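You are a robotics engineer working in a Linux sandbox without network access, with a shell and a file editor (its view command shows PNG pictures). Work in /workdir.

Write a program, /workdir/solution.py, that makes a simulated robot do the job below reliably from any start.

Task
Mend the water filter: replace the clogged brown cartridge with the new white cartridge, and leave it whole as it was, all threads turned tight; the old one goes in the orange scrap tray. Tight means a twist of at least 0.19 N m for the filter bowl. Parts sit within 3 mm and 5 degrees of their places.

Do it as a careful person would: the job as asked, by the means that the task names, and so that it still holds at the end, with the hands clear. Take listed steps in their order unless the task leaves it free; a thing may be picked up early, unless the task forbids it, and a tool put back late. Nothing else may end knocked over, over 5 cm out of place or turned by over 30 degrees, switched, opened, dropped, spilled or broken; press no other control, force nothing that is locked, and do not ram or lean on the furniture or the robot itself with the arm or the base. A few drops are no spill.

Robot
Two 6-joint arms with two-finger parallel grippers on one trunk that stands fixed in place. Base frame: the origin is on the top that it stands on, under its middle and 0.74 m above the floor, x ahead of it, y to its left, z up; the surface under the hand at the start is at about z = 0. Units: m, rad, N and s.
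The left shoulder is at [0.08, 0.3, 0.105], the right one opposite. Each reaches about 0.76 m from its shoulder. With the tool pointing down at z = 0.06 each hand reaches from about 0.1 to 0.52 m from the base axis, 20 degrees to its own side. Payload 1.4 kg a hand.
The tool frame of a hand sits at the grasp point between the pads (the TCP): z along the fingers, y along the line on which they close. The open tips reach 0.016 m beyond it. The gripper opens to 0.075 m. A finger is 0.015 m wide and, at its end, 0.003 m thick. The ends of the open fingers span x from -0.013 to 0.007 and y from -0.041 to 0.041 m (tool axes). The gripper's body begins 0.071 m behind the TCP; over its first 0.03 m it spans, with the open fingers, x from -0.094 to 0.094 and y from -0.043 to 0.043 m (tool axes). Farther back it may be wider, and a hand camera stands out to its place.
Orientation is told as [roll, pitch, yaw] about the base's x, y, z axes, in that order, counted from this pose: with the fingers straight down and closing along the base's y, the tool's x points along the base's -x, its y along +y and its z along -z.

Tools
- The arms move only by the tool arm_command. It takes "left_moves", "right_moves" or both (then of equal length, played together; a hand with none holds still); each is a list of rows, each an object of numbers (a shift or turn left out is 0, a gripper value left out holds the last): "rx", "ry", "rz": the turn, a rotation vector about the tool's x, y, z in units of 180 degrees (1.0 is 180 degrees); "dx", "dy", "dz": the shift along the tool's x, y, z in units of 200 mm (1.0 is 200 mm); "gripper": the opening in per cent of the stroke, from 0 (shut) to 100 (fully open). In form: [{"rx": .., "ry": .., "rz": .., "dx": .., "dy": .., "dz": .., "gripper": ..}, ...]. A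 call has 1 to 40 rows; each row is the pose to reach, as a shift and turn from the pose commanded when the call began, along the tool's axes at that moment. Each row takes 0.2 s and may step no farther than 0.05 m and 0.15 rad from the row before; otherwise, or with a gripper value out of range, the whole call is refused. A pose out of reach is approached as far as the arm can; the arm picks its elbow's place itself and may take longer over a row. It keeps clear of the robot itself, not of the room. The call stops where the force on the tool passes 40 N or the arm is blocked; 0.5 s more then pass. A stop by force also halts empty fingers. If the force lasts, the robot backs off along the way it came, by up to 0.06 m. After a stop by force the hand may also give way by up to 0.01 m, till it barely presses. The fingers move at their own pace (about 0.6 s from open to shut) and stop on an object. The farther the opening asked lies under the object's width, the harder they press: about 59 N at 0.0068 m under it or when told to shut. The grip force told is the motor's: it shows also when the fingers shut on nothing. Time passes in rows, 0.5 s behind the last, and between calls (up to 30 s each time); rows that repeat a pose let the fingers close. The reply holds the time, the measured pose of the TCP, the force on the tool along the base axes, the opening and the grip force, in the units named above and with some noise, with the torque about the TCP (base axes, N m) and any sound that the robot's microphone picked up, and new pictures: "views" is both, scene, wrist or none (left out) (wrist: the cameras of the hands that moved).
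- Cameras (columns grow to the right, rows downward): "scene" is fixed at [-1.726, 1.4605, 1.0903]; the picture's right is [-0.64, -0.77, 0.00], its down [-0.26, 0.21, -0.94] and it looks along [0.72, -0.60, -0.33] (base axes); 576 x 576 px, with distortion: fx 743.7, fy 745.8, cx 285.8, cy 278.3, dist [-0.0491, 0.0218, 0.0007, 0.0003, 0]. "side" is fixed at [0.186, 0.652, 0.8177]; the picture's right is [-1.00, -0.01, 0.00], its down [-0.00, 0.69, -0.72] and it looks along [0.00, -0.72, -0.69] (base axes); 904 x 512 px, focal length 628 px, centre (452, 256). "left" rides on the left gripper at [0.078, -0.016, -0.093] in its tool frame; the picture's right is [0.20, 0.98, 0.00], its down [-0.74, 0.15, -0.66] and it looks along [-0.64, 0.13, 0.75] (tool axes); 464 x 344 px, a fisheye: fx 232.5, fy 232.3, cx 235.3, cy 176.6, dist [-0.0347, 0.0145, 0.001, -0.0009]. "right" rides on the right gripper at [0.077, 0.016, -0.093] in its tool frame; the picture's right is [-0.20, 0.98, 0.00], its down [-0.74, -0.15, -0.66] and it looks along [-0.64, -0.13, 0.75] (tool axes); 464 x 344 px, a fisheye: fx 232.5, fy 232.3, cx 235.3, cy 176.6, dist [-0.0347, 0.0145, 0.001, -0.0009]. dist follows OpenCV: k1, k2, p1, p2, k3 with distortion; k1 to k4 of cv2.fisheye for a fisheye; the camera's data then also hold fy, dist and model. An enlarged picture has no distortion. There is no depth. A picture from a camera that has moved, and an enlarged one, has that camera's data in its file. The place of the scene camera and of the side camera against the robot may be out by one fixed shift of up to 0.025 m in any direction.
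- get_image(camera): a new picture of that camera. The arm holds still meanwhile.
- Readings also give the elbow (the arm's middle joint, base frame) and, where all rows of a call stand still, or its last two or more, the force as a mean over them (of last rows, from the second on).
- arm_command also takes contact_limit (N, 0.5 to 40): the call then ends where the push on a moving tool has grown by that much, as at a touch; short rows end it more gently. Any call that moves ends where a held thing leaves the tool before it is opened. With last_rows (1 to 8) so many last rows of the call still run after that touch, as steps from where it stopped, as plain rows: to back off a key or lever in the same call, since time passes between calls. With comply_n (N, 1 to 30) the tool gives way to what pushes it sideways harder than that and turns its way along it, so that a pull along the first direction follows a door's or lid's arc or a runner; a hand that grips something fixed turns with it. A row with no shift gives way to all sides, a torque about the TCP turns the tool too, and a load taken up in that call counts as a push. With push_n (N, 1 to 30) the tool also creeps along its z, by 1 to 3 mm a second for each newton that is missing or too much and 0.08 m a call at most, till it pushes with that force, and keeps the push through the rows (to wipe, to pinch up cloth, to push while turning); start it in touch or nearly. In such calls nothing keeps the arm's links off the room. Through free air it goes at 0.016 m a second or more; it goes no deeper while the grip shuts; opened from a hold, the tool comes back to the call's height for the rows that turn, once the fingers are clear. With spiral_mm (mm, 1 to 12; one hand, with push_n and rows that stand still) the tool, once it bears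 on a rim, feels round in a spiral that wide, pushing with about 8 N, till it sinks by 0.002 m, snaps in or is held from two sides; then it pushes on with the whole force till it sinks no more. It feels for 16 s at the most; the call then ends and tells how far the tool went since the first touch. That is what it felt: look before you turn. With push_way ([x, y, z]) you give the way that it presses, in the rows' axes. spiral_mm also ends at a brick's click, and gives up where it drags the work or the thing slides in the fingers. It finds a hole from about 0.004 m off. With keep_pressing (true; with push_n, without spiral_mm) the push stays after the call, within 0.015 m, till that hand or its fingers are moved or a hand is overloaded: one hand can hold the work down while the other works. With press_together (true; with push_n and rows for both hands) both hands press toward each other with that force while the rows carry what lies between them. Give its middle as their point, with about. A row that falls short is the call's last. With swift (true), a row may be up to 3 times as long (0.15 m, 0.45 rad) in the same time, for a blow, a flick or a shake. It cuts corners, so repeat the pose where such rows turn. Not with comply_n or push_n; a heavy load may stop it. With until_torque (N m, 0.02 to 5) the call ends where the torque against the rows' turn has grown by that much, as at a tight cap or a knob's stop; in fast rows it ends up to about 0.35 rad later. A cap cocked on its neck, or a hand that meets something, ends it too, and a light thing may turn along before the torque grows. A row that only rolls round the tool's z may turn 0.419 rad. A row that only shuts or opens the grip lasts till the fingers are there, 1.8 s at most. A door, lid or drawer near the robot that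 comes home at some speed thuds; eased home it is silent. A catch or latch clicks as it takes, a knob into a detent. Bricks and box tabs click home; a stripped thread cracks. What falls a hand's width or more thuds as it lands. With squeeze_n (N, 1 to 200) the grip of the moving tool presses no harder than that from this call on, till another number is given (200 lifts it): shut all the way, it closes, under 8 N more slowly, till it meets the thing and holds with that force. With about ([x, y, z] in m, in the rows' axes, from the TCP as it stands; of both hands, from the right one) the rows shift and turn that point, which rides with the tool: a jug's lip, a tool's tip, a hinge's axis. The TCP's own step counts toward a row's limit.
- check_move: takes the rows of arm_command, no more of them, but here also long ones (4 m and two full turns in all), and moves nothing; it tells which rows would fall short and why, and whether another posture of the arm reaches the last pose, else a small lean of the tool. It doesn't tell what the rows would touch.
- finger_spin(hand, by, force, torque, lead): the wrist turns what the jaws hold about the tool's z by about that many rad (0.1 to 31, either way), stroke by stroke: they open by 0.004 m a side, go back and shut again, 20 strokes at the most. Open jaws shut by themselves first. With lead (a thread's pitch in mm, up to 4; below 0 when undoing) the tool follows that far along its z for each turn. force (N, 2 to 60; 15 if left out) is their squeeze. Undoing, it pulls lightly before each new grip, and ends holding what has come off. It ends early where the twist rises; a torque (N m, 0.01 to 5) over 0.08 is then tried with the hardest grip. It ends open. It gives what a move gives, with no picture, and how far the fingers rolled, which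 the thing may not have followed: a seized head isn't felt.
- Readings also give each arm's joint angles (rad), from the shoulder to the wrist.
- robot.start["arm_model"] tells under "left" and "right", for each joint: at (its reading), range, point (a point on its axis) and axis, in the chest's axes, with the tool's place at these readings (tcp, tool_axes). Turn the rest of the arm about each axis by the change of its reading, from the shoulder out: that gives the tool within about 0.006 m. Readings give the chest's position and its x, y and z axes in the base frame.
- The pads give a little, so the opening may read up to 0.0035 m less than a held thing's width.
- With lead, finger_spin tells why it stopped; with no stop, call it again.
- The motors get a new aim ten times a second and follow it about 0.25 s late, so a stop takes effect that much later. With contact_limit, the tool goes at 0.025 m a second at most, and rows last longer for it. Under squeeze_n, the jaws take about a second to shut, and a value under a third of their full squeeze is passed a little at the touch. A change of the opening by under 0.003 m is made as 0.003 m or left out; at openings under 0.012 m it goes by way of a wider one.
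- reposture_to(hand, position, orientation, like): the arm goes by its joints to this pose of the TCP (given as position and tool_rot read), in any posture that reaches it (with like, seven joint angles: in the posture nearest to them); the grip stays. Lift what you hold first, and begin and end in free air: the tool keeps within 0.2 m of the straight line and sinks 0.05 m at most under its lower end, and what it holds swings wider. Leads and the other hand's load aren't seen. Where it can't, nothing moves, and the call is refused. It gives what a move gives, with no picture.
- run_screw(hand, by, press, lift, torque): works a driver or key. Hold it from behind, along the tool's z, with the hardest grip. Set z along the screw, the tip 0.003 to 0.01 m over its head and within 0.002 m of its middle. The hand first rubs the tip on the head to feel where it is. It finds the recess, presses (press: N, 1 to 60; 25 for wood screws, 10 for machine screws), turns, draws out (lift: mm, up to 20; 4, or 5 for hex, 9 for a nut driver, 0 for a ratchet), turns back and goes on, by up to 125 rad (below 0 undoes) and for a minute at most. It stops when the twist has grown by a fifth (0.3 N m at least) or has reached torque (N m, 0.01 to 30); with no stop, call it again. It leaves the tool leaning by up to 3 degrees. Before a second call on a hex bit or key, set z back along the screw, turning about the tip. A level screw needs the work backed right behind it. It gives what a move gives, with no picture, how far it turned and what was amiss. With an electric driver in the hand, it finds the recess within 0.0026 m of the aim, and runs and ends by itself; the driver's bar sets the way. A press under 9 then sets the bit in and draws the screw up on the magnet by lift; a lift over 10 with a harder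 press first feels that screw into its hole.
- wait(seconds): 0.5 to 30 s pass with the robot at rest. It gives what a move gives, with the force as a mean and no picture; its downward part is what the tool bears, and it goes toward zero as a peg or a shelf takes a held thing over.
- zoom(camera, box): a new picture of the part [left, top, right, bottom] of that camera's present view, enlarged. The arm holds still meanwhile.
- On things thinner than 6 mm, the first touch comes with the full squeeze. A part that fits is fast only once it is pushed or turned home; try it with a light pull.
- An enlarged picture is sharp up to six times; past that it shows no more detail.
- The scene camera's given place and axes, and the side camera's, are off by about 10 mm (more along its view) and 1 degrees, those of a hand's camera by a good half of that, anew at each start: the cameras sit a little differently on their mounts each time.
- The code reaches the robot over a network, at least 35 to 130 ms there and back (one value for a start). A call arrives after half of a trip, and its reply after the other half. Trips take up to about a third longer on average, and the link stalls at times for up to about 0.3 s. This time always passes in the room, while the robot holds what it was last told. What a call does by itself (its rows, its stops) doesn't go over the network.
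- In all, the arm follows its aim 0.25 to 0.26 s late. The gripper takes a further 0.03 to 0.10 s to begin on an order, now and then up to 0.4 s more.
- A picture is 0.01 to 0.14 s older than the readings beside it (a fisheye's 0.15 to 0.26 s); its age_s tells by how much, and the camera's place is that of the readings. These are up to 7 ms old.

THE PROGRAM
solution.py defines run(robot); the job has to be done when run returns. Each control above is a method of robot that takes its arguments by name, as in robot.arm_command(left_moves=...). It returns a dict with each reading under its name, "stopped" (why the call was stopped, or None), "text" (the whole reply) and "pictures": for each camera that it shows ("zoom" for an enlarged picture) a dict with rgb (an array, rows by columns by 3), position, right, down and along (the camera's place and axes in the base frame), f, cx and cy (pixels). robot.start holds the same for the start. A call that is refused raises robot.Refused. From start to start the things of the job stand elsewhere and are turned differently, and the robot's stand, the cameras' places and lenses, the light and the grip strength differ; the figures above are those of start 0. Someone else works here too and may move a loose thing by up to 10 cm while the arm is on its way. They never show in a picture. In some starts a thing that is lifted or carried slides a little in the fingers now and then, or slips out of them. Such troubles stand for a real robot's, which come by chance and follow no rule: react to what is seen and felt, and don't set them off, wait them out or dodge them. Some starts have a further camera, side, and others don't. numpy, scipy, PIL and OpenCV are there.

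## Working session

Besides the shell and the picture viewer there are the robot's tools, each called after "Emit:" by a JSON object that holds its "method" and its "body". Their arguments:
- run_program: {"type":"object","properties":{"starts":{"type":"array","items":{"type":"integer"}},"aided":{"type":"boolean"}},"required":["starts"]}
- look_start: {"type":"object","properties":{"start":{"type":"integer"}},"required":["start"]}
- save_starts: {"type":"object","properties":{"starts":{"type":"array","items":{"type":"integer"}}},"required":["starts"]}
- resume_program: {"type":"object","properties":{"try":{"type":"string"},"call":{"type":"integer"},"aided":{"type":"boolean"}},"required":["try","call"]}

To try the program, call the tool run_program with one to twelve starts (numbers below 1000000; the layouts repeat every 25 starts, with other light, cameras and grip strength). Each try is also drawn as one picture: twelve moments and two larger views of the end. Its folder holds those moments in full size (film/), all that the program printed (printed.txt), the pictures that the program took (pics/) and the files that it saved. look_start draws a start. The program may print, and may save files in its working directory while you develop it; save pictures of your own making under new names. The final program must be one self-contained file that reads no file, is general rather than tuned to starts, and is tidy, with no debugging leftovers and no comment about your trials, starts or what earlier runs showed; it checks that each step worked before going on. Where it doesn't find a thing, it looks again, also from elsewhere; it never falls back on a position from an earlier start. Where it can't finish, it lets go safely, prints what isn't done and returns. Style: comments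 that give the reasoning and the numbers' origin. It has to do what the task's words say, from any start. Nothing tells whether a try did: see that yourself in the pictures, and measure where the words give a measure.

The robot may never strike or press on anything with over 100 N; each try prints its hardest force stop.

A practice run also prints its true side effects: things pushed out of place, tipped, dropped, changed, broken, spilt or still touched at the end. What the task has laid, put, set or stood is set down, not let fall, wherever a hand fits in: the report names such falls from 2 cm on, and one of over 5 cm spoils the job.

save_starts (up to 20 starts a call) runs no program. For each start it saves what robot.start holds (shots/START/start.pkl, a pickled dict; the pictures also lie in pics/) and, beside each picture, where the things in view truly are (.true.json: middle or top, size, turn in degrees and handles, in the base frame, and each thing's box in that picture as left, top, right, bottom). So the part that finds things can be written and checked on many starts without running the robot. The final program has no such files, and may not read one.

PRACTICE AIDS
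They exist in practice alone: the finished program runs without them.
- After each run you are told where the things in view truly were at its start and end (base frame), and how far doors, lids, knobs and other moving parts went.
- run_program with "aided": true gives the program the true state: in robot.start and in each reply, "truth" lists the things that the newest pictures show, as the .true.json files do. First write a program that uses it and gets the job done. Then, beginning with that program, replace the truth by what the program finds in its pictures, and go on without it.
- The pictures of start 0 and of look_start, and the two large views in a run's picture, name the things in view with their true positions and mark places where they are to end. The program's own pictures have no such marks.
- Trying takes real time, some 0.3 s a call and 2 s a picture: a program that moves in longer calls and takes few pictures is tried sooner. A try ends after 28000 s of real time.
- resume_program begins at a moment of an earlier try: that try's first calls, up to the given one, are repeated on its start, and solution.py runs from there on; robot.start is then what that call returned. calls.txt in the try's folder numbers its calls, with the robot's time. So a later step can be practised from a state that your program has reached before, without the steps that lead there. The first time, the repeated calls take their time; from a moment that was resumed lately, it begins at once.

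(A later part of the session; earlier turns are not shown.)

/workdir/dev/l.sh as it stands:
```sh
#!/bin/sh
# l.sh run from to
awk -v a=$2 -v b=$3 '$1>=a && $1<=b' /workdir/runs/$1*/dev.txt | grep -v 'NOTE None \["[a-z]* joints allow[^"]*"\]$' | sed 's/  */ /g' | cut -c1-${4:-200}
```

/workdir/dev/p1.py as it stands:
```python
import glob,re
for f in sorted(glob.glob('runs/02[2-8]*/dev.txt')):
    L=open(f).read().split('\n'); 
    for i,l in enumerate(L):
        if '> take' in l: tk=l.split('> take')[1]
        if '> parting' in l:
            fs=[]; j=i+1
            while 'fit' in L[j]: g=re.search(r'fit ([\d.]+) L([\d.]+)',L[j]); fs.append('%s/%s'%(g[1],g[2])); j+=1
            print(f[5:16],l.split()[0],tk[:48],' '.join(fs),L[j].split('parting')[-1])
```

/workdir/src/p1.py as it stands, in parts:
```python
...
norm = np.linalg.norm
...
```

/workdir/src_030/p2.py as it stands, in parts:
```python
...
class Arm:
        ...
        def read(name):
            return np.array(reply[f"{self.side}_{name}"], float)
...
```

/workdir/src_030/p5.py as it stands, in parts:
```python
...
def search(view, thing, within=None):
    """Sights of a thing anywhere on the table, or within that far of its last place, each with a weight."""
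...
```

```bash
cd /workdir && grep -l "left the\|leaves the\|slipped\|no longer" runs/0[23]*/dev.txt; grep -h "NOTE" runs/0[23]*/dev.txt | grep -v "torque grew\|joints allow\|hardest press" | sed 's/  */ /g' | cut -d' ' -f4- | cut -c1-110 | sed 's/[0-9]\+/N/g' | sort | uniq -c | sort -rn | head -20; n=$(grep "left the" runs/030_start37/dev.txt | head -1 | awk '{print $1}'); sh dev/l.sh 030_start37 $((n-8)) $((n+6)) 250
```

```text
runs/029_start33/dev.txt
runs/030_start37/dev.txt
runs/031_start74/dev.txt
   1083 NOTE None ['head pan, tilt: [N.N, N.N]']
     25 NOTE None ['left hand out of reach, approached as far as the arm can: row N (row N: the arm would meet the o
     21 None ['head pan, tilt: [N.N, N.N]']
     17 NOTE None ['left hand out of reach, approached as far as the arm can: row N (row N: the arm would meet the oth
     11 NOTE None ['right hand out of reach, approached as far as the arm can: row N (row N: joint N at its end (N is 
      8 NOTE stopped in row N (right hand): the force on the tool passed its limit at N N (the readings are from afte
      7 NOTE None ["left hand out of reach, approached as far as the arm can: row N (row N: the arm would meet the rob
      5 NOTE None ['left hand out of reach, approached as far as the arm can: row N (row N: joint N at its end (N is a
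      3 NOTE stopped in row N (left hand): the force on the tool passed its limit at N N (the readings are from after
      2 NOTE stopped in row N (right hand): the held thing left the tool; the commanded pose is now the measured one [
      2 NOTE None ['heard: thud']
      1 NOTE stopped in row N (right hand): the force on the tool passed its limit at N N (the readings are from aft
      1 NOTE stopped in row N (left hand): the held thing left the tool; the commanded pose is now the measured one ['
      1 NOTE None ['heard: thud, thud']
      1 NOTE None ["left hand out of reach, approached as far as the arm can: row N (row N: the arm would meet the r
      1 NOTE None ["left hand out of reach, approached as far as the arm can: row N (row N: the arm can't take that po
 387 508.8 . l n2 p [102.3 -15.7 44.5] aim-p [-0.9 0.1 1.9] [-0.2 0.3 -0.4] F [-2.7 3.5 -1.1] T [20.0 -40.0 60.0] gap 75.0
 388 508.8 fit 0.80 L0.33 at [98.2 -17.0 4.7] moved [1.5 0.7 0.3] lean [1.8 0.0] <- follow
 389 509.9 . l n2 p [105.0 -15.8 46.8] aim-p [0.7 1.6 0.9] [0.2 -0.7 -0.3] F [-1.5 0.4 -1.2] T [-10.0 20.0 -20.0] gap 75.0
 390 509.9 fit 0.80 L0.33 at [98.7 -17.0 5.1] moved [0.5 -0.0 0.3] lean [1.7 0.1] <- follow
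 391 511.7 . l n1 g0 30 p [105.5 -16.0 47.8] aim-p [0.2 1.8 -0.1] [0.2 -0.7 -0.1] F [0.8 0.1 1.3] T [-10.0 0.0 -10.0] gap 53.3
 392 511.7 fit 0.79 L0.28 at [99.1 -17.7 5.0] moved [0.3 -0.7 -0.1] lean [1.7 0.2] <- follow
 393 514.2 . l n9 p [108.1 -15.8 76.6] aim-p [-0.1 1.8 2.4] [-0.3 -0.7 -0.3] F [-0.7 -0.4 -3.1] T [-20.0 80.0 30.0] gap 53.3
 394 514.2 > parting white cartridge 
 394 514.2 fit 0.91 L0.27 at [103.9 -16.3 34.3] moved [2.2 0.7 0.8] lean [1.3 -0.1] <- evidence
 394 514.2 fit 0.90 L0.18 at [102.8 -16.9 58.8] moved [0.4 0.2 0.3] lean [1.7 -0.0] <- evidence
 394 514.2 fit 0.39 L0.36 at [97.4 -18.8 5.7] moved [-1.7 -1.1 0.7] lean [2.0 0.2] <- evidence
 394 514.2 fit 0.91 L0.27 at [103.9 -16.3 34.3] moved [2.2 0.7 0.8] lean [1.3 -0.1] <- evidence
 394 514.2 < parting white cartridge
 395 516.1 NOTE stopped in row 3 (left hand): the held thing left the tool; the commanded pose is now the measured one ['stopped in row 3 (left hand): the held thing left the tool; the commanded pose is now the measured one']
 395 516.1 . l n3 p [109.1 -14.9 94.2] aim-p [0.0 0.0 0.0] [0.0 0.0 0.0] F [-1.3 0.7 -1.7] T [-20.0 60.0 20.0] gap 34.6
 395 516.1 ! TROUBLE the left hand was stopped: stopped in row 3 (left hand): the held thing left the tool; the commanded pose is now the measured one
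 395 516.1 > recover
 395 516.1 STEP ['bas', 'bow', 'res+upp+car+str', 'whi+low'] [None, None]
 395 516.1 > take white cartridge whi+low right h0.033/t25 2.9902
 397 523.1 . l n31 p [317.0 448.7 327.1] aim-p [2.8 1.3 2.9] [0.2 -0.8 0.8] F [ 0.1 0. -0.5] T [-10.0 70.0 -60.0] gap 0.0
 398 524.0 . r n1 g100 200 p [320.3 -451.3 332.9] aim-p [-0.5 1.3 -2.9] [0.5 0.2 0.3] F [0. 0.6 0.1] T [0.0 -10.0 10.0] gap 75.0
 400 531.1 . r n32 p [129.4 -21.3 84.0] aim-p [-4.5 1.1 -0.3] [0.4 0.8 0.8] F [-0.1 -0.1 1.6] T [-10.0 -50.0 -20.0] gap 75.0
 401 531.1 fit 0.83 L0.37 at [99.1 -30.2 3.2] moved [-4.1 -13.4 3.2] lean [1.5 1.4] <- find
 401 531.1 > close_in right white cartridge 0.0452
```

```bash
cd /workdir && sh dev/l.sh 031_start41 60 100 230 | grep -v "head pan" | tail -42; sh dev/l.sh 031_start41 222 236 260 | grep -v "head pan" | head -30
```

```text
 61 128.3 . l n18 p [148.3 546.3 331.6] aim-p [0.6 -2.0 -1.6] [-1.0 -0.5 0.3] F [-0.2 0.1 1.7] T [120.0 50.0 10.0] gap 75.1 Y-90/107
 64 131.2 . l n10 p [318.8 447.2 327.9] aim-p [1.0 2.8 2.1] [1.1 -0.0 0.2] F [1.5 0.8 3.2] T [-100.0 0.0 40.0] gap 75.1 Y-90/107
 66 134.4 . r n12 p [342.7 -452.7 332.5] aim-p [-0.2 2.5 -2.5] [1.2 0.2 0.3] F [0.1 0.8 1.5] T [-50.0 10.0 -20.0] gap 75.1 Y-90/107
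 69 138.7 . r n17 p [344.3 -152.0 332.8] aim-p [-1.8 2.2 -2.8] [-0.2 0.6 0.8] F [0.8 0.5 1.9] T [-20.0 -70.0 -60.0] gap 75.1 Y-90/107
 72 142.7 . r n15 p [106.9 -41.4 332.2] aim-p [-1.8 -2.5 -2.2] [-0.5 -0.1 0.4] F [0. 1.5 2.4] T [40.0 0.0 -20.0] gap 75.1 Y-90/107
 75 148.3 . r n23 p [106.9 -42.1 331.5] aim-p [-1.8 -1.8 -1.5] [-0.8 -0.2 1.0] F [ 0.2 -1.1 0.3] T [60.0 10.0 -40.0] gap 75.1 Y-90/107
 78 152.7 . r n17 p [344.8 -149.9 332.0] aim-p [-2.3 0.1 -2.0] [-0.7 0.5 0.4] F [-1.4 -0.4 -1.1] T [70.0 -30.0 -30.0] gap 75.1 Y-90/107
 81 157.3 . r n18 p [343.5 -452.1 333.7] aim-p [-1.0 1.9 -3.7] [0.3 0.8 0.4] F [0.6 1.1 2. ] T [20.0 -50.0 -40.0] gap 75.1 Y-90/107
 84 161.8 . r n18 p [147.9 -546.7 331.5] aim-p [1.0 2.4 -1.5] [0.7 -0.5 0.0] F [ 0.9 -0.8 2.2] T [-40.0 30.0 0.0] gap 75.1 Y-90/107
 87 164.8 . r n11 p [321.1 -448.0 331.6] aim-p [-1.3 -2.0 -1.6] [-0.3 0.5 0.2] F [-1.5 0.3 -2.9] T [-10.0 -30.0 30.0] gap 75.1 Y-90/107
 87 164.8 > recover
 87 164.8 STEP ['bas+bro+low+res+upp+car+str+bow', 'whi'] [None, None]
 87 164.8 > unscrew
 88 171.2 . r n1 g100 200 p [321.1 -448.0 331.8] aim-p [-1.3 -2.0 -1.8] [-0.2 0.5 0.2] F [-0.2 0. -2.6] T [10.0 -80.0 20.0] gap 75.1 Y-90/107
 90 177.9 . r n27 p [115.6 -92.2 222.9] aim-p [-0.4 -1.6 -0.9] [-0.7 0.4 0.1] F [-0.6 -0.3 2.1] T [0.0 -80.0 -20.0] gap 75.1 Y-90/107
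 91 177.9 LOOK r tray(204 -241 14 t0) whit(60 -147 16 t0) brow(165 -70 58 t0) mesh(165 -70 76 t0) resi(165 -70 93 t0) bowl(165 -70 107 t0 y-90) mesh(165 -70 111 t0) carb(165 -70 128 t0) top (165 -70 146 t0)
 91 177.9 fit 0.30 L0.44 at [158.1 -52.8 -8.4] moved [-4.9 23.3 -8.4] lean [0.9 -0.1] <- find
 91 177.9 fit 0.45 L0.57 at [174.3 -109.0 4.4] moved [-7.7 -7.0 4.4] lean [-0.3 3.4] <- search
 91 177.9 > close_in right filter 0.0600
 92 179.6 NOTE None ['right hand out of reach, approached as far as the arm can: row 3 (row 3: joint 4 at its end (1 is at the shoulder); short by 0.008 m and 0.017 rad)']
 92 179.6 . r n4 p [124.2 -105.0 225.4] aim-p [0.0 0.0 0.0] [0.0 0.0 0.0] F [-2.2 0.9 1.4] T [140.0 -30.0 0.0] gap 75.1 Y-90/107
 92 179.6 ! TROUBLE the right hand was stopped: out of reach
 92 179.6 ! TROUBLE the right hand was stopped: out of reach
 92 179.6 > recover
 92 179.6 STEP ['bas+bro+low+res+upp+car+str+bow', 'whi'] [None, None]
 92 179.6 > unscrew
 94 186.4 . r n27 p [319.3 -450.3 336.2] aim-p [0.5 0.3 -6.2] [1.2 -0.7 0.1] F [-1.1 2.1 -4.4] T [20.0 60.0 -30.0] gap 75.1 Y-90/107
 95 187.2 . l n1 g100 200 p [319.2 448.5 328.4] aim-p [0.6 1.5 1.6] [0.7 0.0 0.2] F [0.1 0.3 0.6] T [-50.0 20.0 -20.0] gap 75.1 Y-90/107
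 97 193.4 . l n27 p [181.4 -54.9 232.3] aim-p [-0.6 -1.8 -0.8] [0.2 0.1 -0.8] F [-1.7 4.1 -3.9] T [-40.0 0.0 70.0] gap 75.1 Y-90/107
 98 193.4 LOOK l tray(204 -241 14 t0) whit(60 -147 16 t0) brow(165 -70 58 t0) mesh(165 -70 76 t0) resi(165 -70 93 t0) bowl(165 -70 107 t0 y-90) mesh(165 -70 111 t0) carb(165 -70 128 t0) top (165 -70 146 t0)
 98 193.4 fit 0.54 L0.54 at [171.4 -65.3 -4.1] moved [-1.8 30.6 -4.1] lean [-0.5 -0.1] <- find
 98 193.4 ! TROUBLE the filter stands 0.030 m from where it was seen
 98 193.4 > recover
 98 193.4 STEP ['bas+bro+low+res+upp+car+str+bow', 'whi'] [None, None]
 98 193.4 > unscrew
 100 199.8 . l n27 p [318.7 448.9 327.4] aim-p [1.1 1.1 2.6] [0.3 -0.7 0.7] F [1.6 0.3 2. ] T [-40.0 60.0 -30.0] gap 75.1 Y-90/107
 222 393.3 . r n14 p [183.1 -92.3 182.8] aim-p [1.2 -2.6 -1.4] [-0.4 -1.4 2.0] F [-3.2 0.1 -4. ] T [110.0 110.0 -50.0] gap 33.9 Y-9/115
 222 393.3 > lifts right 
 223 394.1 . r n1 p [181.3 -93.6 183.3] aim-p [1.8 1.3 -0.5] [0.0 -0.5 -0.5] F [-0.5 -0.2 -2. ] T [0.0 60.0 10.0] gap 33.9 Y-8/115
 224 395.1 . r n2 p [182.5 -92.1 190.2] aim-p [-1.1 -0.6 0.0] [-0.1 0.1 0.2] F [-2. -0.2 -3.8] T [10.0 0.0 40.0] gap 33.9 Y-9/122
 225 396.1 . r n2 p [181.7 -93.5 183.8] aim-p [1.4 1.2 -1.0] [0.1 -0.7 -0.2] F [0.2 2.1 0.9] T [-20.0 40.0 30.0] gap 33.9 Y-9/115
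 225 396.1 < lifts True
 225 396.1 > withdraw right
 226 396.9 . r n1 p [182.2 -93.3 184.3] aim-p [-0.5 -0.2 -0.5] [0.3 -0.1 0.1] F [-3. -0.2 -4.2] T [30.0 -20.0 -30.0] gap 33.9 Y-9/116
 227 398.0 . r n1 g100 200 p [182.5 -93.5 185.0] aim-p [-0.8 0.0 -1.2] [0.0 -0.1 0.1] F [-0.6 -0.1 0.2] T [10.0 10.0 -40.0] gap 74.5 Y-9/113
 228 399.6 NOTE None ['right hand out of reach, approached as far as the arm can: row 5 (row 5: joint 4 at its end (1 is at the shoulder); short by 0.005 m and 0.0 rad)']
 228 399.6 . r n7 p [195.4 -116.8 219.6] aim-p [0.0 0.0 0.0] [0.0 0.0 0.0] F [-3. -0.2 -3.6] T [0.0 -50.0 -10.0] gap 74.5 Y-9/113
 228 399.6 ! TROUBLE the right hand was stopped: out of reach
 228 399.6 ! TROUBLE the right hand was stopped: out of reach
 228 399.6 > recover
 228 399.6 > withdraw right
 229 400.4 . r n1 p [194.6 -117.3 219.4] aim-p [0.8 0.5 0.2] [0.2 -0.3 -0.2] F [-1.5 -0.4 -3.4] T [-30.0 -80.0 -20.0] gap 74.5 Y-9/113
 230 401.2 . r n1 g100 200 p [194.6 -117.3 219.5] aim-p [0.8 0.5 0.1] [0.2 -0.3 -0.2] F [-1.4 -0.6 -3.3] T [-10.0 -50.0 -70.0] gap 74.5 Y-9/113
 231 402.0 NOTE None ['right hand out of reach, approached as far as the arm can: row 1 (row 1: joint 4 at its end (1 is at the shoulder); short by 0.006 m and 0.0 rad)']
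 231 402.0 . r n3 p [194.6 -117.3 219.5] aim-p [0.0 0.0 0.0] [0.0 0.0 0.0] F [-1.7 -0.5 -2.1] T [-40.0 -30.0 -40.0] gap 74.5 Y-9/113
 231 402.0 ! TROUBLE the right hand was stopped: out of reach
 231 402.0 ! TROUBLE the right hand was stopped: out of reach
 231 402.0 > recover
 231 402.0 > withdraw right
 232 402.8 . r n1 p [194.6 -117.3 219.6] aim-p [0.0 0.0 -0.1] [-0.0 0.1 0.1] F [-1.8 -1.3 -3. ] T [-30.0 -40.0 -20.0] gap 74.5 Y-9/113
 233 403.6 . r n1 g100 200 p [194.6 -117.3 219.6] aim-p [0.0 0.0 -0.1] [-0.0 0.1 0.1] F [-1.6 -0.2 -1.9] T [-40.0 -30.0 -20.0] gap 74.5 Y-9/113
 234 404.4 NOTE None ['right hand out of reach, approached as far as the arm can: row 1 (row 1: joint 4 at its end (1 is at the shoulder); short by 0.007 m and 0.0 rad)']
 234 404.4 . r n3 p [194.5 -118.0 220.7] aim-p [0.0 0.0 0.0] [0.0 0.0 0.0] F [0.8 1. 0.2] T [-20.0 -80.0 0.0] gap 74.5 Y-9/113
 234 404.4 ! TROUBLE the right hand was stopped: out of reach
 234 404.4 ! TROUBLE the right hand was stopped: out of reach
 234 404.4 > recover
```

```bash
cd /workdir && cat dev/all.sh; cat dev/m1.py; cat dev/ed.py
```

```text
cd /workdir; ./b.sh p1.py p2.py p3.py p4.py p5.py p6.py p7.py p8.py; (python3 dev/m1.py $(seq 0 12) > /tmp/a.txt 2>&1 &  python3 dev/m1.py $(seq 13 24) > /tmp/b.txt 2>&1; wait); cat /tmp/a.txt /tmp/b.txt | sed 's/ take//g; s/aside//g' | cut -c1-320
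# logic test: perfect robot, stubbed perception
exec(open('/workdir/dev/off.py').read()); exec(compile(open('/workdir/solution.py').read(),'solution.py','exec'))
import traceback
say=mm=lambda *a:0
class V:
    def __init__(s,arm): s.arm=arm; s.tool=arm.pose; s.screens=[]; s.eye=arm.pose[0]
    def fit(s,shape,pose,*a): return Sight(pose,0.9,0.3)
class J(Job):
    def look(s,arm,at=None): return V(arm)
    def survey(s):
        T=truth(s.n); play({a:rise(a) for a in s.arms})
        for k,th in (('filter',s.filter),('white',s.piles[1]),('tray',s.tray),('leaflet',s.leaflet)): s.place(th,(T[k][0],yawed(T[k][1])))
        s.room['wall']=wall_behind(s.filter.pose,s.leaflet.pose)
        G=GRID[::4,::4].reshape(-1,3); ok=(G[:,0]>0)&(G[:,0]<.53)&(abs(G[:,1])<.48)
        if s.n in(1,2): ok=(G[:,0]>0)&(G[:,0]*.82+G[:,1]*.72<.344-.07)&(G[:,1]>-.5)
        for a in s.arms: ok&=block((a.foot,LEVEL),.035,.1,1)(G)>.06
        for k,b in s.room.items():
            if k!='table': ok&=b(G+.003*UP)>.075
        s.places=G[ok]
        for a in s.arms: s.rest(a)
    def clasp(s,arm,width,squeeze): s.robot.W[arm.side]=width; Job.clasp(s,arm,width,squeeze)
    def parting(s,view,pile,seen,whole): return s.want
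    def take(s,pile,parts,arm,hold,yaw):
        s.want=parts[0]; s.log.append('%s take %s t%d'%(arm.side[0],parts[0].name[:5],round(hold.tilt/DEG))); Job.take(s,pile,parts,arm,hold,yaw)
    def set_aside(s,arm): Job.set_aside(s,arm); s.log.append('aside(%.2f,%.2f)'%tuple(s.piles[-1].pose[0][:2]))
    def lower(s,arm,depth): d=depth-.02 if depth>.04 else .015; arm.play(arm.line(shifted(arm.aim,-d*UP))); return d
    def lifts(s,arm,seen): return s.filter.loose>=THREAD
    def press(s,arm,way): pass
    def tighten(s):
        for k,(arm,seen,angle) in enumerate(s.strokes(-1)):
            s.turn(arm,seen,angle,.06)
            if k==2: break
        s.log.append('%s tight %d'%(arm.side[0],angle/DEG)); s.withdraw(arm)
class M(Mock):
    W={}
    def arm_command(s,**kw):
        Mock.arm_command(s,**kw)
        for k in s.G: s.G[k]=max(s.G[k],s.W.get(k,0)) if s.G[k]<.01 else s.G[k]
        return s.reply()
for n in map(int,sys.argv[1:]):
    m=M(n); j=J(m); j.n=n; j.log=[]; t0=time.time()
    try:
        j.survey()
        for _ in range(25):
            if j.step(): break
        for a in j.arms: j.rest(a)
        print(n,'OK' if j.filter.parts==MENDED else 'BAD',round(m.t),m.calls,round(time.time()-t0),'; '.join(j.log),flush=True)
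    except Trouble as e: print(n,'TROUBLE',e,'; '.join(j.log),[f.name for f in traceback.extract_tb(e.__traceback__)][2:],flush=True)
def sub(f,a,b,n=1):
    s=open('/workdir/src/'+f).read(); assert s.count(a)>=1,(f,a); open('/workdir/src/'+f,'w').write(s.replace(a,b) if n==0 else s.replace(a,b,n))
def func(f,name,text,indent='    '):
    """replace def name up to the next thing at the same or lower indent"""
    import re
    s=open('/workdir/src/'+f).read(); m=re.search(r'^%sdef %s\(.*?(?=\n\n+(?:%s)?\S|\Z)'%(indent,name,indent),s,re.S|re.M); assert m,name
    tail=s[m.end():]; open('/workdir/src/'+f,'w').write(s[:m.start()]+text.strip('\n')+(tail if tail else '\n'))
```

```bash
cd /workdir && cat > dev/lw.py <<'EOF'
import glob,re,numpy as np
np.set_printoptions(precision=1,suppress=True,linewidth=200)
mx=[];last=[]
for d in sorted(glob.glob('/workdir/runs/03*')+glob.glob('/workdir/runs/029*')):
    try: L=open(d+'/dev.txt').read().split('\n')
    except: continue
    rows=None; prev=None
    for l in L:
        m=re.search(r' p \[(.*?)\] aim-p \[(.*?)\] \[(.*?)\] F \[(.*?)\]',l)
        if m:
            r=np.array(' '.join(m.groups()).split(),float); prev=r
            if rows is not None: rows.append(r)
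        if '> lower' in l: rows=[prev]; n=l.split()[0]
        if '< lower' in l:
            R=np.array(rows); rows=None; lag=np.linalg.norm(R[:,3:6]-R[0,3:6],axis=1); free=R[:,2]>R[-1,2]+3.5
            if free.sum()>1: mx.append(lag[free].max())
            last.append([lag[-1],R[-1,11]-np.median(R[:-1,11])])
            if free.sum()>1 and lag[free].max()>4.3: print(d[-12:],n,'lag',lag,'z',R[:,2]-R[-1,2],'F',R[:,11])
print(np.percentile(mx,[50,90,99,100]),np.percentile(last,[5,50,95],axis=0))
EOF
python3 dev/lw.py | cut -c1-330
```

```text
/029_start25 360 lag [0.  2.1 2.  3.4 2.9 4.5 4.9 4.1 4.5 4.2 4.7 4.2 5.3 7.1] z [25.7 25.1 22.5 21.4 18.6 17.4 15.3 12.2  9.9  7.1  5.1  2.1  0.6  0. ] F [ 0.6 -0.1  0.4  1.1  2.1  1.2  1.3  0.8  2.3  2.1  2.6  1.6  7.3 11.4]
/031_start67 466 lag [ 0.   3.1  6.   9.3 11.7 13.7 15.4 17.4 18.6 19.6 20.9 21.6 22.4 22.7 23.4 23.9 23.8 23.9 23.9 23.5 22.8 23.  23.9 25.2 26.6 28.1 29.4 30.8 31.2] z [56.  55.  53.7 52.  50.  49.1 47.4 44.6 42.6 40.9 38.1 36.6 34.6 32.  29.6 27.3 24.9 22.6 20.2 17.  14.5 12.4 10.3  8.1  6.3  4.5  2.8  0.7  0. ] F [ 2.8  7.1 
/031_start73 248 lag [ 0.   1.4  2.   2.5  2.8  2.6  2.8  3.3  4.   4.7  4.   4.3  4.9  3.9  4.   5.8  9.2 11.9] z [33.4 31.8 30.2 28.1 26.  23.3 20.7 18.8 17.  14.9 11.6  9.5  7.2  4.2  2.   0.8  0.3  0. ] F [ 0.7  1.7 -0.3  0.9  0.1  1.   0.3  1.1  1.3  1.2  0.9  0.6  1.2  0.3  1.2  4.4  7.1  8.9]
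[ 1.4  2.9  7.3 28.1] [[ 1.7  3.2]
 [ 4.6  8.7]
 [ 9.9 14.4]]
```

```bash
cd /workdir && ls && wc -l src/p*.py && cat src/p1.py src/p2.py
```

```text
b.sh
d.sh
dev
pics
resume.txt
runs
shots
solution.py
src
src_030
start0
summ.py
  170 src/p1.py
  280 src/p2.py
  205 src/p3.py
  147 src/p4.py
  112 src/p5.py
   97 src/p6.py
  233 src/p7.py
  379 src/p8.py
 1623 total
"""Mend the water filter: swap the clogged brown cartridge for the white one.

From the bottom up the filter is: a base bolted to the table, the brown
cartridge, a mesh, the resin cartridge, a mesh, the carbon cartridge, the green
strainer, and over them all the screwed-on bowl. Each part has a spigot on top
and a socket below. A cartridge sits loose on its spigot; the meshes and the
strainer are push fits, so each comes up with the cartridge under it.

The arms' readings are a centimetre out, and the spigots allow about 2 mm. So
the readings only steer short moves: before every grasp and every fit the hand's
own camera measures the parts against the fingers and against each other.

Units are m, rad and N. A pose is a pair (position, rotation matrix).
"""
import itertools
from collections import namedtuple

import cv2
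import numpy as np
from scipy.sparse.csgraph import dijkstra
from scipy.spatial import ConvexHull
from scipy.spatial.distance import cdist
from scipy.spatial.transform import Rotation


class Trouble(Exception):
    """A step did not work out."""


class Blocked(Trouble):
    """An arm finds no clear way to where it should go."""


# ---------------------------------------------------------------- geometry

UP = np.array([0.0, 0.0, 1.0])
LEVEL = np.eye(3)
DOWN = np.diag([-1.0, 1.0, -1.0])  # the tool's axes with the fingers straight down
DEG = np.pi / 180
norm = np.linalg.norm


def rot(vector):
    vector = np.asarray(vector, float)
    return Rotation.from_rotvec(vector.reshape(-1, 3)).as_matrix().reshape(vector.shape + (3,))


def rotvec(R):
    return Rotation.from_matrix(R).as_rotvec()


def yawed(angle):
    return rot(np.multiply.outer(angle, UP))


def heading(angle):
    return np.stack([np.cos(angle), np.sin(angle), 0 * angle], -1)


def bearing(vector):
    return np.arctan2(vector[..., 1], vector[..., 0])


def leaning(yaw, tilt):
    """The tool with its fingers tilted from straight down toward the heading yaw."""
    return yawed(yaw) @ rot(np.multiply.outer(tilt, [0, -1, 0])) @ DOWN


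def swing(a, b):
    """The shortest rotation vector that turns the unit vector a into b."""
    axis = np.cross(a, b)
    return axis * np.arctan2(norm(axis), a @ b) / (norm(axis) + 1e-12)


def compose(a, b):
    """Pose b, given in the axes of pose a (or of many poses a), in the outer axes."""
    return a[0] + a[1] @ b[0], a[1] @ b[1]


def inverse(a):
    return -a[1].T @ a[0], a[1].T


def shifted(pose, by):
    return pose[0] + by, pose[1]


def backed(pose, distance):
    """The tool drawn back along its fingers."""
    return pose[0] - distance * pose[1][..., 2], pose[1]


def raised(pose, height):
    """A thing moved along its own axis."""
    return backed(pose, -height)


def mated(slot, seat, R):
    """The tool's pose, near the orientation R, that puts slot (in tool axes) on seat, axis to axis."""
    R = rot(swing(R @ slot[1][:, 2], seat[1][:, 2])) @ R
    return seat[0] - R @ slot[0], R


def arc(pose, axis, angle, step):
    """Poses that swing about the z of the pose axis."""
    turns = rot(np.outer(np.linspace(0, angle, int(abs(angle) / step) + 2), axis[1][:, 2]))
    return list(zip(axis[0] + turns @ (pose[0] - axis[0]), turns @ pose[1]))


def bent(poses, by):
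    """The same path, shifted little by little until it ends that much aside."""
    return [shifted(pose, by * share) for pose, share in zip(poses, np.linspace(0, 1, len(poses)))]


def circle(radius, z, n=12):
    return radius * heading(np.arange(n) * 2 * np.pi / n) + z * UP


def between(a, b, n):
    """n poses in even steps from a to b, without a itself."""
    turn = rotvec(b[1] @ a[1].T)
    return [(a[0] + (b[0] - a[0]) * k / n, rot(turn * k / n) @ a[1]) for k in range(1, n + 1)]


# -------------------------------------------------------------- kinematics
# Lengths and joint ranges are those of robot.start["arm_model"].

UPPER_ARM, FOREARM, ELBOW_KINK = 0.264, 0.2522, 0.2403
SHOULDER_OUT, SHOULDER_UP, WRIST_LINK = 0.02, 0.105, 0.074
WRIST = np.array([-0.044, 0.0, -0.167])  # where the last two axes cross, in tool axes
JOINT_LOW = np.array([-2.58, -1.53, 0.04, -1.53, -1.53, -2.05])
JOINT_HIGH = np.array([2.58, 2.05, 3.05, 1.53, 1.53, 2.05])


def solve_arm(foot, p, R):
    """Joint angles for tool poses, how far they are inside their ranges, and the arm's corners."""
    wrist = p + R @ WRIST
    azimuth = bearing(wrist - foot)
    out, across = heading(azimuth), heading(azimuth + np.pi / 2)
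    x, z = R[..., 0], R[..., 2]
    pitch = np.arctan2((z * out).sum(-1), z[..., 2]) % (2 * np.pi)
    side = np.arcsin(np.clip((z * across).sum(-1), -1, 1))
    link = np.sin(pitch)[..., None] * out + np.cos(pitch)[..., None] * UP
    back = np.cross(across, link)
    roll = np.arctan2((np.cross(back, x) * z).sum(-1), (back * x).sum(-1))
    shoulder, knuckle = foot + SHOULDER_OUT * out + SHOULDER_UP * UP, wrist - WRIST_LINK * link
    span = knuckle - shoulder
    length = norm(span, axis=-1)
    bend = np.arccos(np.clip((length**2 - UPPER_ARM**2 - FOREARM**2) / (2 * UPPER_ARM * FOREARM), -1, 1))
    lift = np.arctan2((span * out).sum(-1), span[..., 2]) - np.arctan2(
        FOREARM * np.sin(bend), UPPER_ARM + FOREARM * np.cos(bend))
    q = np.stack([azimuth, lift, bend + ELBOW_KINK, pitch - lift - bend - ELBOW_KINK, side, roll], -1)
    # A stretched elbow or a wrist over the foot's axis needs wide swings for small steps.
    room = np.minimum.reduce([np.minimum(q - JOINT_LOW, JOINT_HIGH - q).min(-1), 5 * (0.515 - length),
                              10 * (((wrist - foot) * out).sum(-1) - 0.05)])
    elbow = shoulder + UPPER_ARM * (np.sin(lift)[..., None] * out + np.cos(lift)[..., None] * UP)
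    return q, room, (shoulder, elbow, knuckle, wrist, back)


def tool_at(foot, q):
    """The tool's poses at these joint angles."""
    azimuth, lift, bend, wrist_pitch, side, roll = np.moveaxis(q, -1, 0)[..., None]
    out, across = heading(azimuth[..., 0]), heading(azimuth[..., 0] + np.pi / 2)
    upper, fore, link = (np.sin(angle) * out + np.cos(angle) * UP
                         for angle in (lift, lift + bend - ELBOW_KINK, lift + bend + wrist_pitch))
    wrist = foot + SHOULDER_OUT * out + SHOULDER_UP * UP + UPPER_ARM * upper + FOREARM * fore + WRIST_LINK * link
    z, back = np.cos(side) * link + np.sin(side) * across, np.cross(across, link)
    x = np.cos(roll) * back + np.sin(roll) * np.cross(z, back)
    R = np.stack([x, np.cross(z, x), z], -1)
    return wrist - R @ WRIST, R


# --------------------------------------------------------------- obstacles
# An obstacle is a function that gives each point's distance from it.

def post(centre, radius, top):
    def distance(X):
        out, over = norm(X[..., :2] - centre[:2], axis=-1) - radius, X[..., 2] - top
        return np.hypot(np.maximum(out, 0), np.maximum(over, 0)) + np.minimum(np.maximum(out, over), 0)
    return distance


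def convex(pose, faces):
    """A body bounded by faces (normal, offset) in its own axes."""
    normals = np.array([n for n, _ in faces], float)
    offsets = np.array([d for _, d in faces])
    return lambda X: ((X - pose[0]) @ pose[1] @ normals.T - offsets).max(-1)


def block(pose, half_x, half_y, top):
    def distance(X):
        local = (X - pose[0]) @ pose[1]
        beyond = np.concatenate([abs(local[..., :2]), local[..., 2:]], -1) - [half_x, half_y, top]
        return norm(np.maximum(beyond, 0), axis=-1) + np.minimum(beyond.max(-1), 0)
    return distance


def rod(a, b, radius):
    def distance(X):
        along = ((X - a) * (b - a)).sum(-1) / ((b - a)**2).sum(-1)
        return norm(X - a - np.clip(along, 0, 1)[..., None] * (b - a), axis=-1) - radius
    return distance


def balls(centres, radii):
    return lambda X: (cdist(X.reshape(-1, 3), centres) - radii).min(-1).reshape(X.shape[:-1])


def fixtures():
    """The table and the robot's own mast, which leans back from a round foot at the origin."""
    return {"table": lambda X: X[..., 2],
            "mast foot": post(np.zeros(3), 0.048, 0.085),
            "mast": rod(np.array([0, 0, 0.06]), np.array([-0.085, 0, 0.6]), 0.025)}


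# The hand as balls (x, y, z, radius) in tool axes, sized from pictures of it and from
# the robot's description. A finger's y counts from its inner face.
FINGER_BALLS = np.array([[1, 2, 10, 7], [-6, 4, -8, 12], [-22, 6, -24, 12], [0, 10, -32, 14],
                         [-42, 12, -46, 17], [-2, 15, -55, 18], [-70, 12, -66, 15]]) / 1000
PALM_BALLS = np.array([[x, y, -89, 18] for x in (-78, -44, -10) for y in (-32, 0, 32)]
                      + [[-44, 0, -125, 36], [30, 0, -100, 12], [55, 0, -100, 12]]) / 1000
CAMERA_BALL = np.array([0.083, 0.016, -0.099, 0.019])  # on the right hand; mirrored on the left


# -------------------------------------------------------------------- arms

FULL_OPENING = 0.075
DRAG = np.array([0.13, 0.16, 0.13, 0.5, 0.45, 0.5]) * DEG  # two thirds of the lag that friction gives each joint
LEVER = np.array([0.3, 0.3, 0.3, 0.24, 0.17, 0.12])  # about how far the hand moves per radian of each joint


def camera_pose(picture):
    axes = np.transpose([picture[name] for name in ("right", "down", "along")])
    return np.array(picture["position"], float), Rotation.from_matrix(axes).as_matrix()


class Arm:
    """One arm: its readings, its shape, and moves that check their own outcome."""

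    def __init__(self, robot, side, room):
        self.robot, self.side, self.room = robot, side, room
        self.mirror = np.array([1, 1 if side == "right" else -1, 1])
        self.foot = np.array(robot.start["arm_model"][side]["point"][0]) * [1, 1, 0]
        self.other = None
        self.held = None  # the pile in the fingers, with its pose in tool axes
        self.hold = self.stance = None  # how it was taken, and how it seemed to lean as it stood
        self.way_out = None  # where to draw back to while the hand is at work on something
        self.rest = self.look_pose(-30, 0, 0.3)  # with the elbow over the foot, out of the other hand's way
        self.failed = []  # joint angles at which something went wrong
        self.table_tint = None
        self.note(robot.start)
        # The camera's pose in tool axes, as the robot gives it and as measured.
        self.given_camera = self.camera = compose(inverse(self.pose), camera_pose(robot.start["pictures"][side]))
        self.aim = self.pose  # the commanded pose; the soft joints rest a few mm off it

    def note(self, reply):
        def read(name):
            return np.array(reply[f"{self.side}_{name}"], float)
        self.pose = read("position"), Rotation.from_euler("xyz", read("tool_rot")).as_matrix() @ DOWN
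        self.force, self.torque, self.gap = read("ft_force"), read("torque"), float(read("finger_gap"))

    def azimuth(self, point):
        return bearing(point - self.foot)

    def body(self, p, R, opening=None):
        """Balls that cover the arm at these poses: 13 for the links, then palm, fingers and load.

        With an opening, the hand is taken to be empty and that far open.
        """
        _, room, (shoulder, elbow, knuckle, wrist, back) = solve_arm(self.foot, p, R)
        links = [shoulder + (elbow - shoulder) * t for t in np.linspace(0, 1, 6)]
        links += [elbow + (knuckle - elbow) * t for t in np.linspace(0.2, 1, 5)] + [wrist, wrist - 0.06 * back]
        radii = [0.05] + [0.035] * 4 + [0.045] + [0.03] * 4 + [0.04, 0.036, 0.036]
        finger = FINGER_BALLS + [0, (opening or self.gap) / 2, 0, 0]
        hand = np.vstack([PALM_BALLS, CAMERA_BALL * [*self.mirror, 1], finger, finger * [1, -1, 1, 1]]
                         + ([self.held.balls()] if self.held and not opening else []))
        centres = p[..., None, :] + hand[:, :3] @ np.swapaxes(R, -1, -2)
        return np.concatenate([np.stack(links, -2), centres], -2), np.r_[radii, hand[:, 3]], room

    def clearance(self, p, R, target=None, opening=None):
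        """Least distance from anything at each pose; the end of a joint's range counts as near.

        With a target, the poses are those of some later work on it: the hand may meet
        it, the fingers may come near the table, and the other arm will be at rest.
        """
        centres, radii, room = self.body(p, R, opening)
        hand, fingers = 13, 14 + len(PALM_BALLS)
        other = self.other.body(*self.other.rest, FULL_OPENING) if target else self.other.body(*self.other.pose)
        other[1][5] = 0.09  # the robot's own guard keeps this far from an elbow
        obstacles = {**self.room, "arm": balls(*other[:2]), "its foot": post(self.other.foot, 0.05, 0.1)}
        least = 0.3 * (room - 0.03)
        for key, distance in obstacles.items():
            part = slice(1, hand if key is target else fingers if target and key == "table" else None)
            least = np.minimum(least, (distance(centres[..., part, :]) - radii[part]).min(-1))
        for own in (post(self.foot, 0.05, 0.14), rod(centres[..., :1, :], centres[..., 5:6, :], 0.036)):
            least = np.minimum(least, (own(centres[..., hand:, :]) - radii[hand:]).min(-1))
        return least

    def look_pose(self, inward, roll, reach=0.26):
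        """A pose high over everything: the leaflet is 0.265 m tall, and z = 0.33 needs this much tilt."""
        azimuth, roll = np.array([inward, roll]) * self.mirror[1] * DEG
        return self.foot + reach * heading(azimuth) + 0.33 * UP, leaning(azimuth, 52 * DEG) @ yawed(roll)

    def rows(self, poses, gripper=None):
        rows, last = [], np.zeros(3)
        for pose in poses:
            shift, turn = compose(inverse(self.aim), pose)
            turn = rotvec(turn)
            # Past half a turn the vector has to go on growing, or the wrist would go back the other way.
            last = min(turn, turn * (1 - 2 * np.pi / (norm(turn) + 1e-9)), key=lambda v: norm(v - last) + 1e-6 * norm(v))
            row = dict(zip(("dx", "dy", "dz", "rx", "ry", "rz"), np.r_[shift / 0.2, last / np.pi].tolist()))
            rows.append(row if gripper is None else dict(row, gripper=gripper))
        return rows

    def play(self, poses, gripper=None, **options):
        return play({self: poses}, gripper, **options)

    def reaches(self, poses):
        """Asks the robot, whose guard knows its shape better."""
        picks = np.unique(np.linspace(0, len(poses) - 1, min(len(poses), 40)).astype(int))
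        reply = self.robot.check_move(**{self.side + "_moves": self.rows([poses[k] for k in picks])})
        return "every row is in reach" in reply["text"]

    def line(self, pose, step=0.02, start=None):
        start = start or self.aim
        size = max(norm(pose[0] - start[0]), 0.2 * norm(rotvec(pose[1] @ start[1].T)))
        return between(start, pose, max(1, int(np.ceil(size / step))))

    def joints(self, pose):
        return solve_arm(self.foot, *pose)[0]

    def nudge(self, pose, step=0.01):
        """A short move in free air that allows for friction, so that the reading ends on pose.

        Any lag beyond friction's comes from a load or from a stop. Counting the aim anew leaves it in place.
        """
        now, goal = self.joints(self.pose), self.joints(pose)
        lag = np.clip(self.joints(self.aim) - now, -1.5 * DRAG, 1.5 * DRAG)
        self.aim = tool_at(self.foot, now + lag)
        lead = np.clip(lag + 3 * (goal - now), np.minimum(lag, -DRAG), np.maximum(lag, DRAG))
        aim = tool_at(self.foot, goal + lead)
        return self.play(self.line(aim, step) + [aim])

    def glide(self, pose, step=0.01):
        """Like nudge, where a stop means that something is in the way."""
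        stopped = self.nudge(pose, step)
        if stopped:
            raise Trouble(f"the {self.side} hand was stopped: {stopped}")

    def grip(self, opening, squeeze=200):
        self.play([self.aim], float(np.clip(opening / FULL_OPENING, 0, 1) * 100), squeeze_n=squeeze)

    def route(self, goal, upright, seed):
        """Poses from here to goal, along a roadmap of straight moves of the joints that favours open space.

        With upright the load leans by no more than 20 degrees on the way.
        """
        rng, count = np.random.default_rng(seed), 500 * (seed + 1)
        ends = np.array([self.joints(self.aim), self.joints(goal)])
        plumb = self.aim[1].T @ UP
        azimuth = rng.uniform(ends[:, 0].min() - 0.5, ends[:, 0].max() + 0.5, count)
        p = self.foot + rng.uniform(0.14, 0.38, (count, 1)) * heading(azimuth) + rng.uniform(0.1, 0.38, (count, 1)) * UP
        yaw = azimuth + rng.normal(0, 0.8, count)
        if upright:
            R = yawed(yaw - bearing(self.aim[1][:, 1]) + np.pi / 2) @ self.aim[1]
        else:
            R = leaning(yaw, rng.uniform(0, 90 * DEG, count)) @ yawed(rng.normal(0, 0.6, count))
        spread = solve_arm(self.foot, p, R)[0][self.clearance(p, R) > 0.025][:60 * (seed + 1)]
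        near = np.repeat(ends, 80, 0) + rng.normal(size=(160, 6)) * rng.uniform(0.05, 0.3, (160, 1))

        def clearance(q):
            p, R = tool_at(self.foot, q)
            return np.where(upright & (R[:, 2] @ plumb < np.cos(20 * DEG)), -1, self.clearance(p, R))

        def toll(clear):
            return 1 + (np.maximum(0.05 - clear, 0) / 0.012)**2

        near = near[np.argsort(-clearance(near).reshape(2, 80))[:, :12] + [[0], [80]]].reshape(-1, 6)
        nodes = np.vstack([ends, near, spread])
        least = min(0.012, clearance(ends).min() - 0.002)
        length = norm((nodes[:, None] - nodes) * LEVER, axis=-1) + 1e-6
        cost, checked = length + 0.03, set()  # what a move costs at least, until it has been checked
        while True:
            total, previous = dijkstra(np.where(np.isfinite(cost), cost, 0), indices=1, return_predecessors=True)
            if not np.isfinite(total[0]):
                return None
            chain = [0]
            while chain[-1] != 1:
                chain.append(previous[chain[-1]])
            unchecked = [move for move in zip(chain, chain[1:]) if move not in checked]
            if not unchecked:
                break
            for i, j in unchecked:
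                clear = clearance(np.linspace(nodes[i], nodes[j], int(length[i, j] / 0.015) + 2))
                cost[i, j] = cost[j, i] = (0.03 + length[i, j] * toll(clear).mean()) if clear.min() > least else np.inf
                checked |= {(i, j), (j, i)}
        q = np.vstack([np.linspace(nodes[i], nodes[j], int(length[i, j] / 0.004) + 2)[1:] for i, j in zip(chain, chain[1:])])
        poses = [self.aim]
        for pose in zip(*tool_at(self.foot, q)):
            if len(self.line(pose, 0.022, poses[-1])) > 1:
                poses.append(pose)
        return poses[1:] + self.line(goal, 0.022, poses[-1])

    def travel(self, goal):
        upright = bool(self.held) and CARBON in self.held.parts  # it stands loose on the mesh below it
        for seed in range(3):
            poses = self.route(goal, upright, seed)
            if poses and self.reaches(poses):
                stopped = self.play(poses + [goal])
                if stopped:
                    raise Trouble(f"the {self.side} arm was stopped on its way: {stopped}")
                return
        self.failed.append(self.joints(goal))
        raise Blocked(f"the {self.side} arm finds no clear way")


def play(moves, gripper=None, **options):
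    """Plays lists of poses on one or both arms. Returns why the robot stopped or fell short, or None."""
    count, robot = max(len(poses) for poses in moves.values()), next(iter(moves)).robot
    for first in range(0, count, 40):
        picks = range(first, min(first + 40, count))
        parts = {arm: [poses[min(k, len(poses) - 1)] for k in picks] for arm, poses in moves.items()}
        reply = robot.arm_command(**{arm.side + "_moves": arm.rows(poses, gripper) for arm, poses in parts.items()},
                                  **options)
        stopped = reply["stopped"] or ("out of reach" if "out of reach" in reply["text"] else None)
        for arm, poses in parts.items():
            arm.note(reply)
            arm.other.note(reply)
            arm.aim = arm.pose if stopped else poses[-1]
        if stopped:
            return stopped
    return None


def rise(arm):
    """Poses from the start up to looking height, before anything is known of the table.

    The hand tilts late, unless its reach asks for it sooner, and its camera keeps over one
    spot. So it sweeps little space that it didn't fill at the start.
    """
    p, R = arm.aim
    azimuth, camera = arm.azimuth(p), CAMERA_BALL[:3] * [1, 0, 1]
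    poses, spot = [arm.aim], p + R @ camera
    for z in np.linspace(p[2], 0.33, 16)[1:]:
        tilts = np.linspace(np.interp(z, [0.17, 0.33], [0, 50]), 60, 40) * DEG
        turned = rot(-np.outer(tilts, heading(azimuth + np.pi / 2))) @ R
        places = (spot - turned @ camera) * [1, 1, 0] + z * UP
        k = np.argmax(solve_arm(arm.foot, places, turned)[1] > 0.06)
        poses += arm.line((places[k], turned[k]), 0.025, poses[-1])
    return poses[1:]
```

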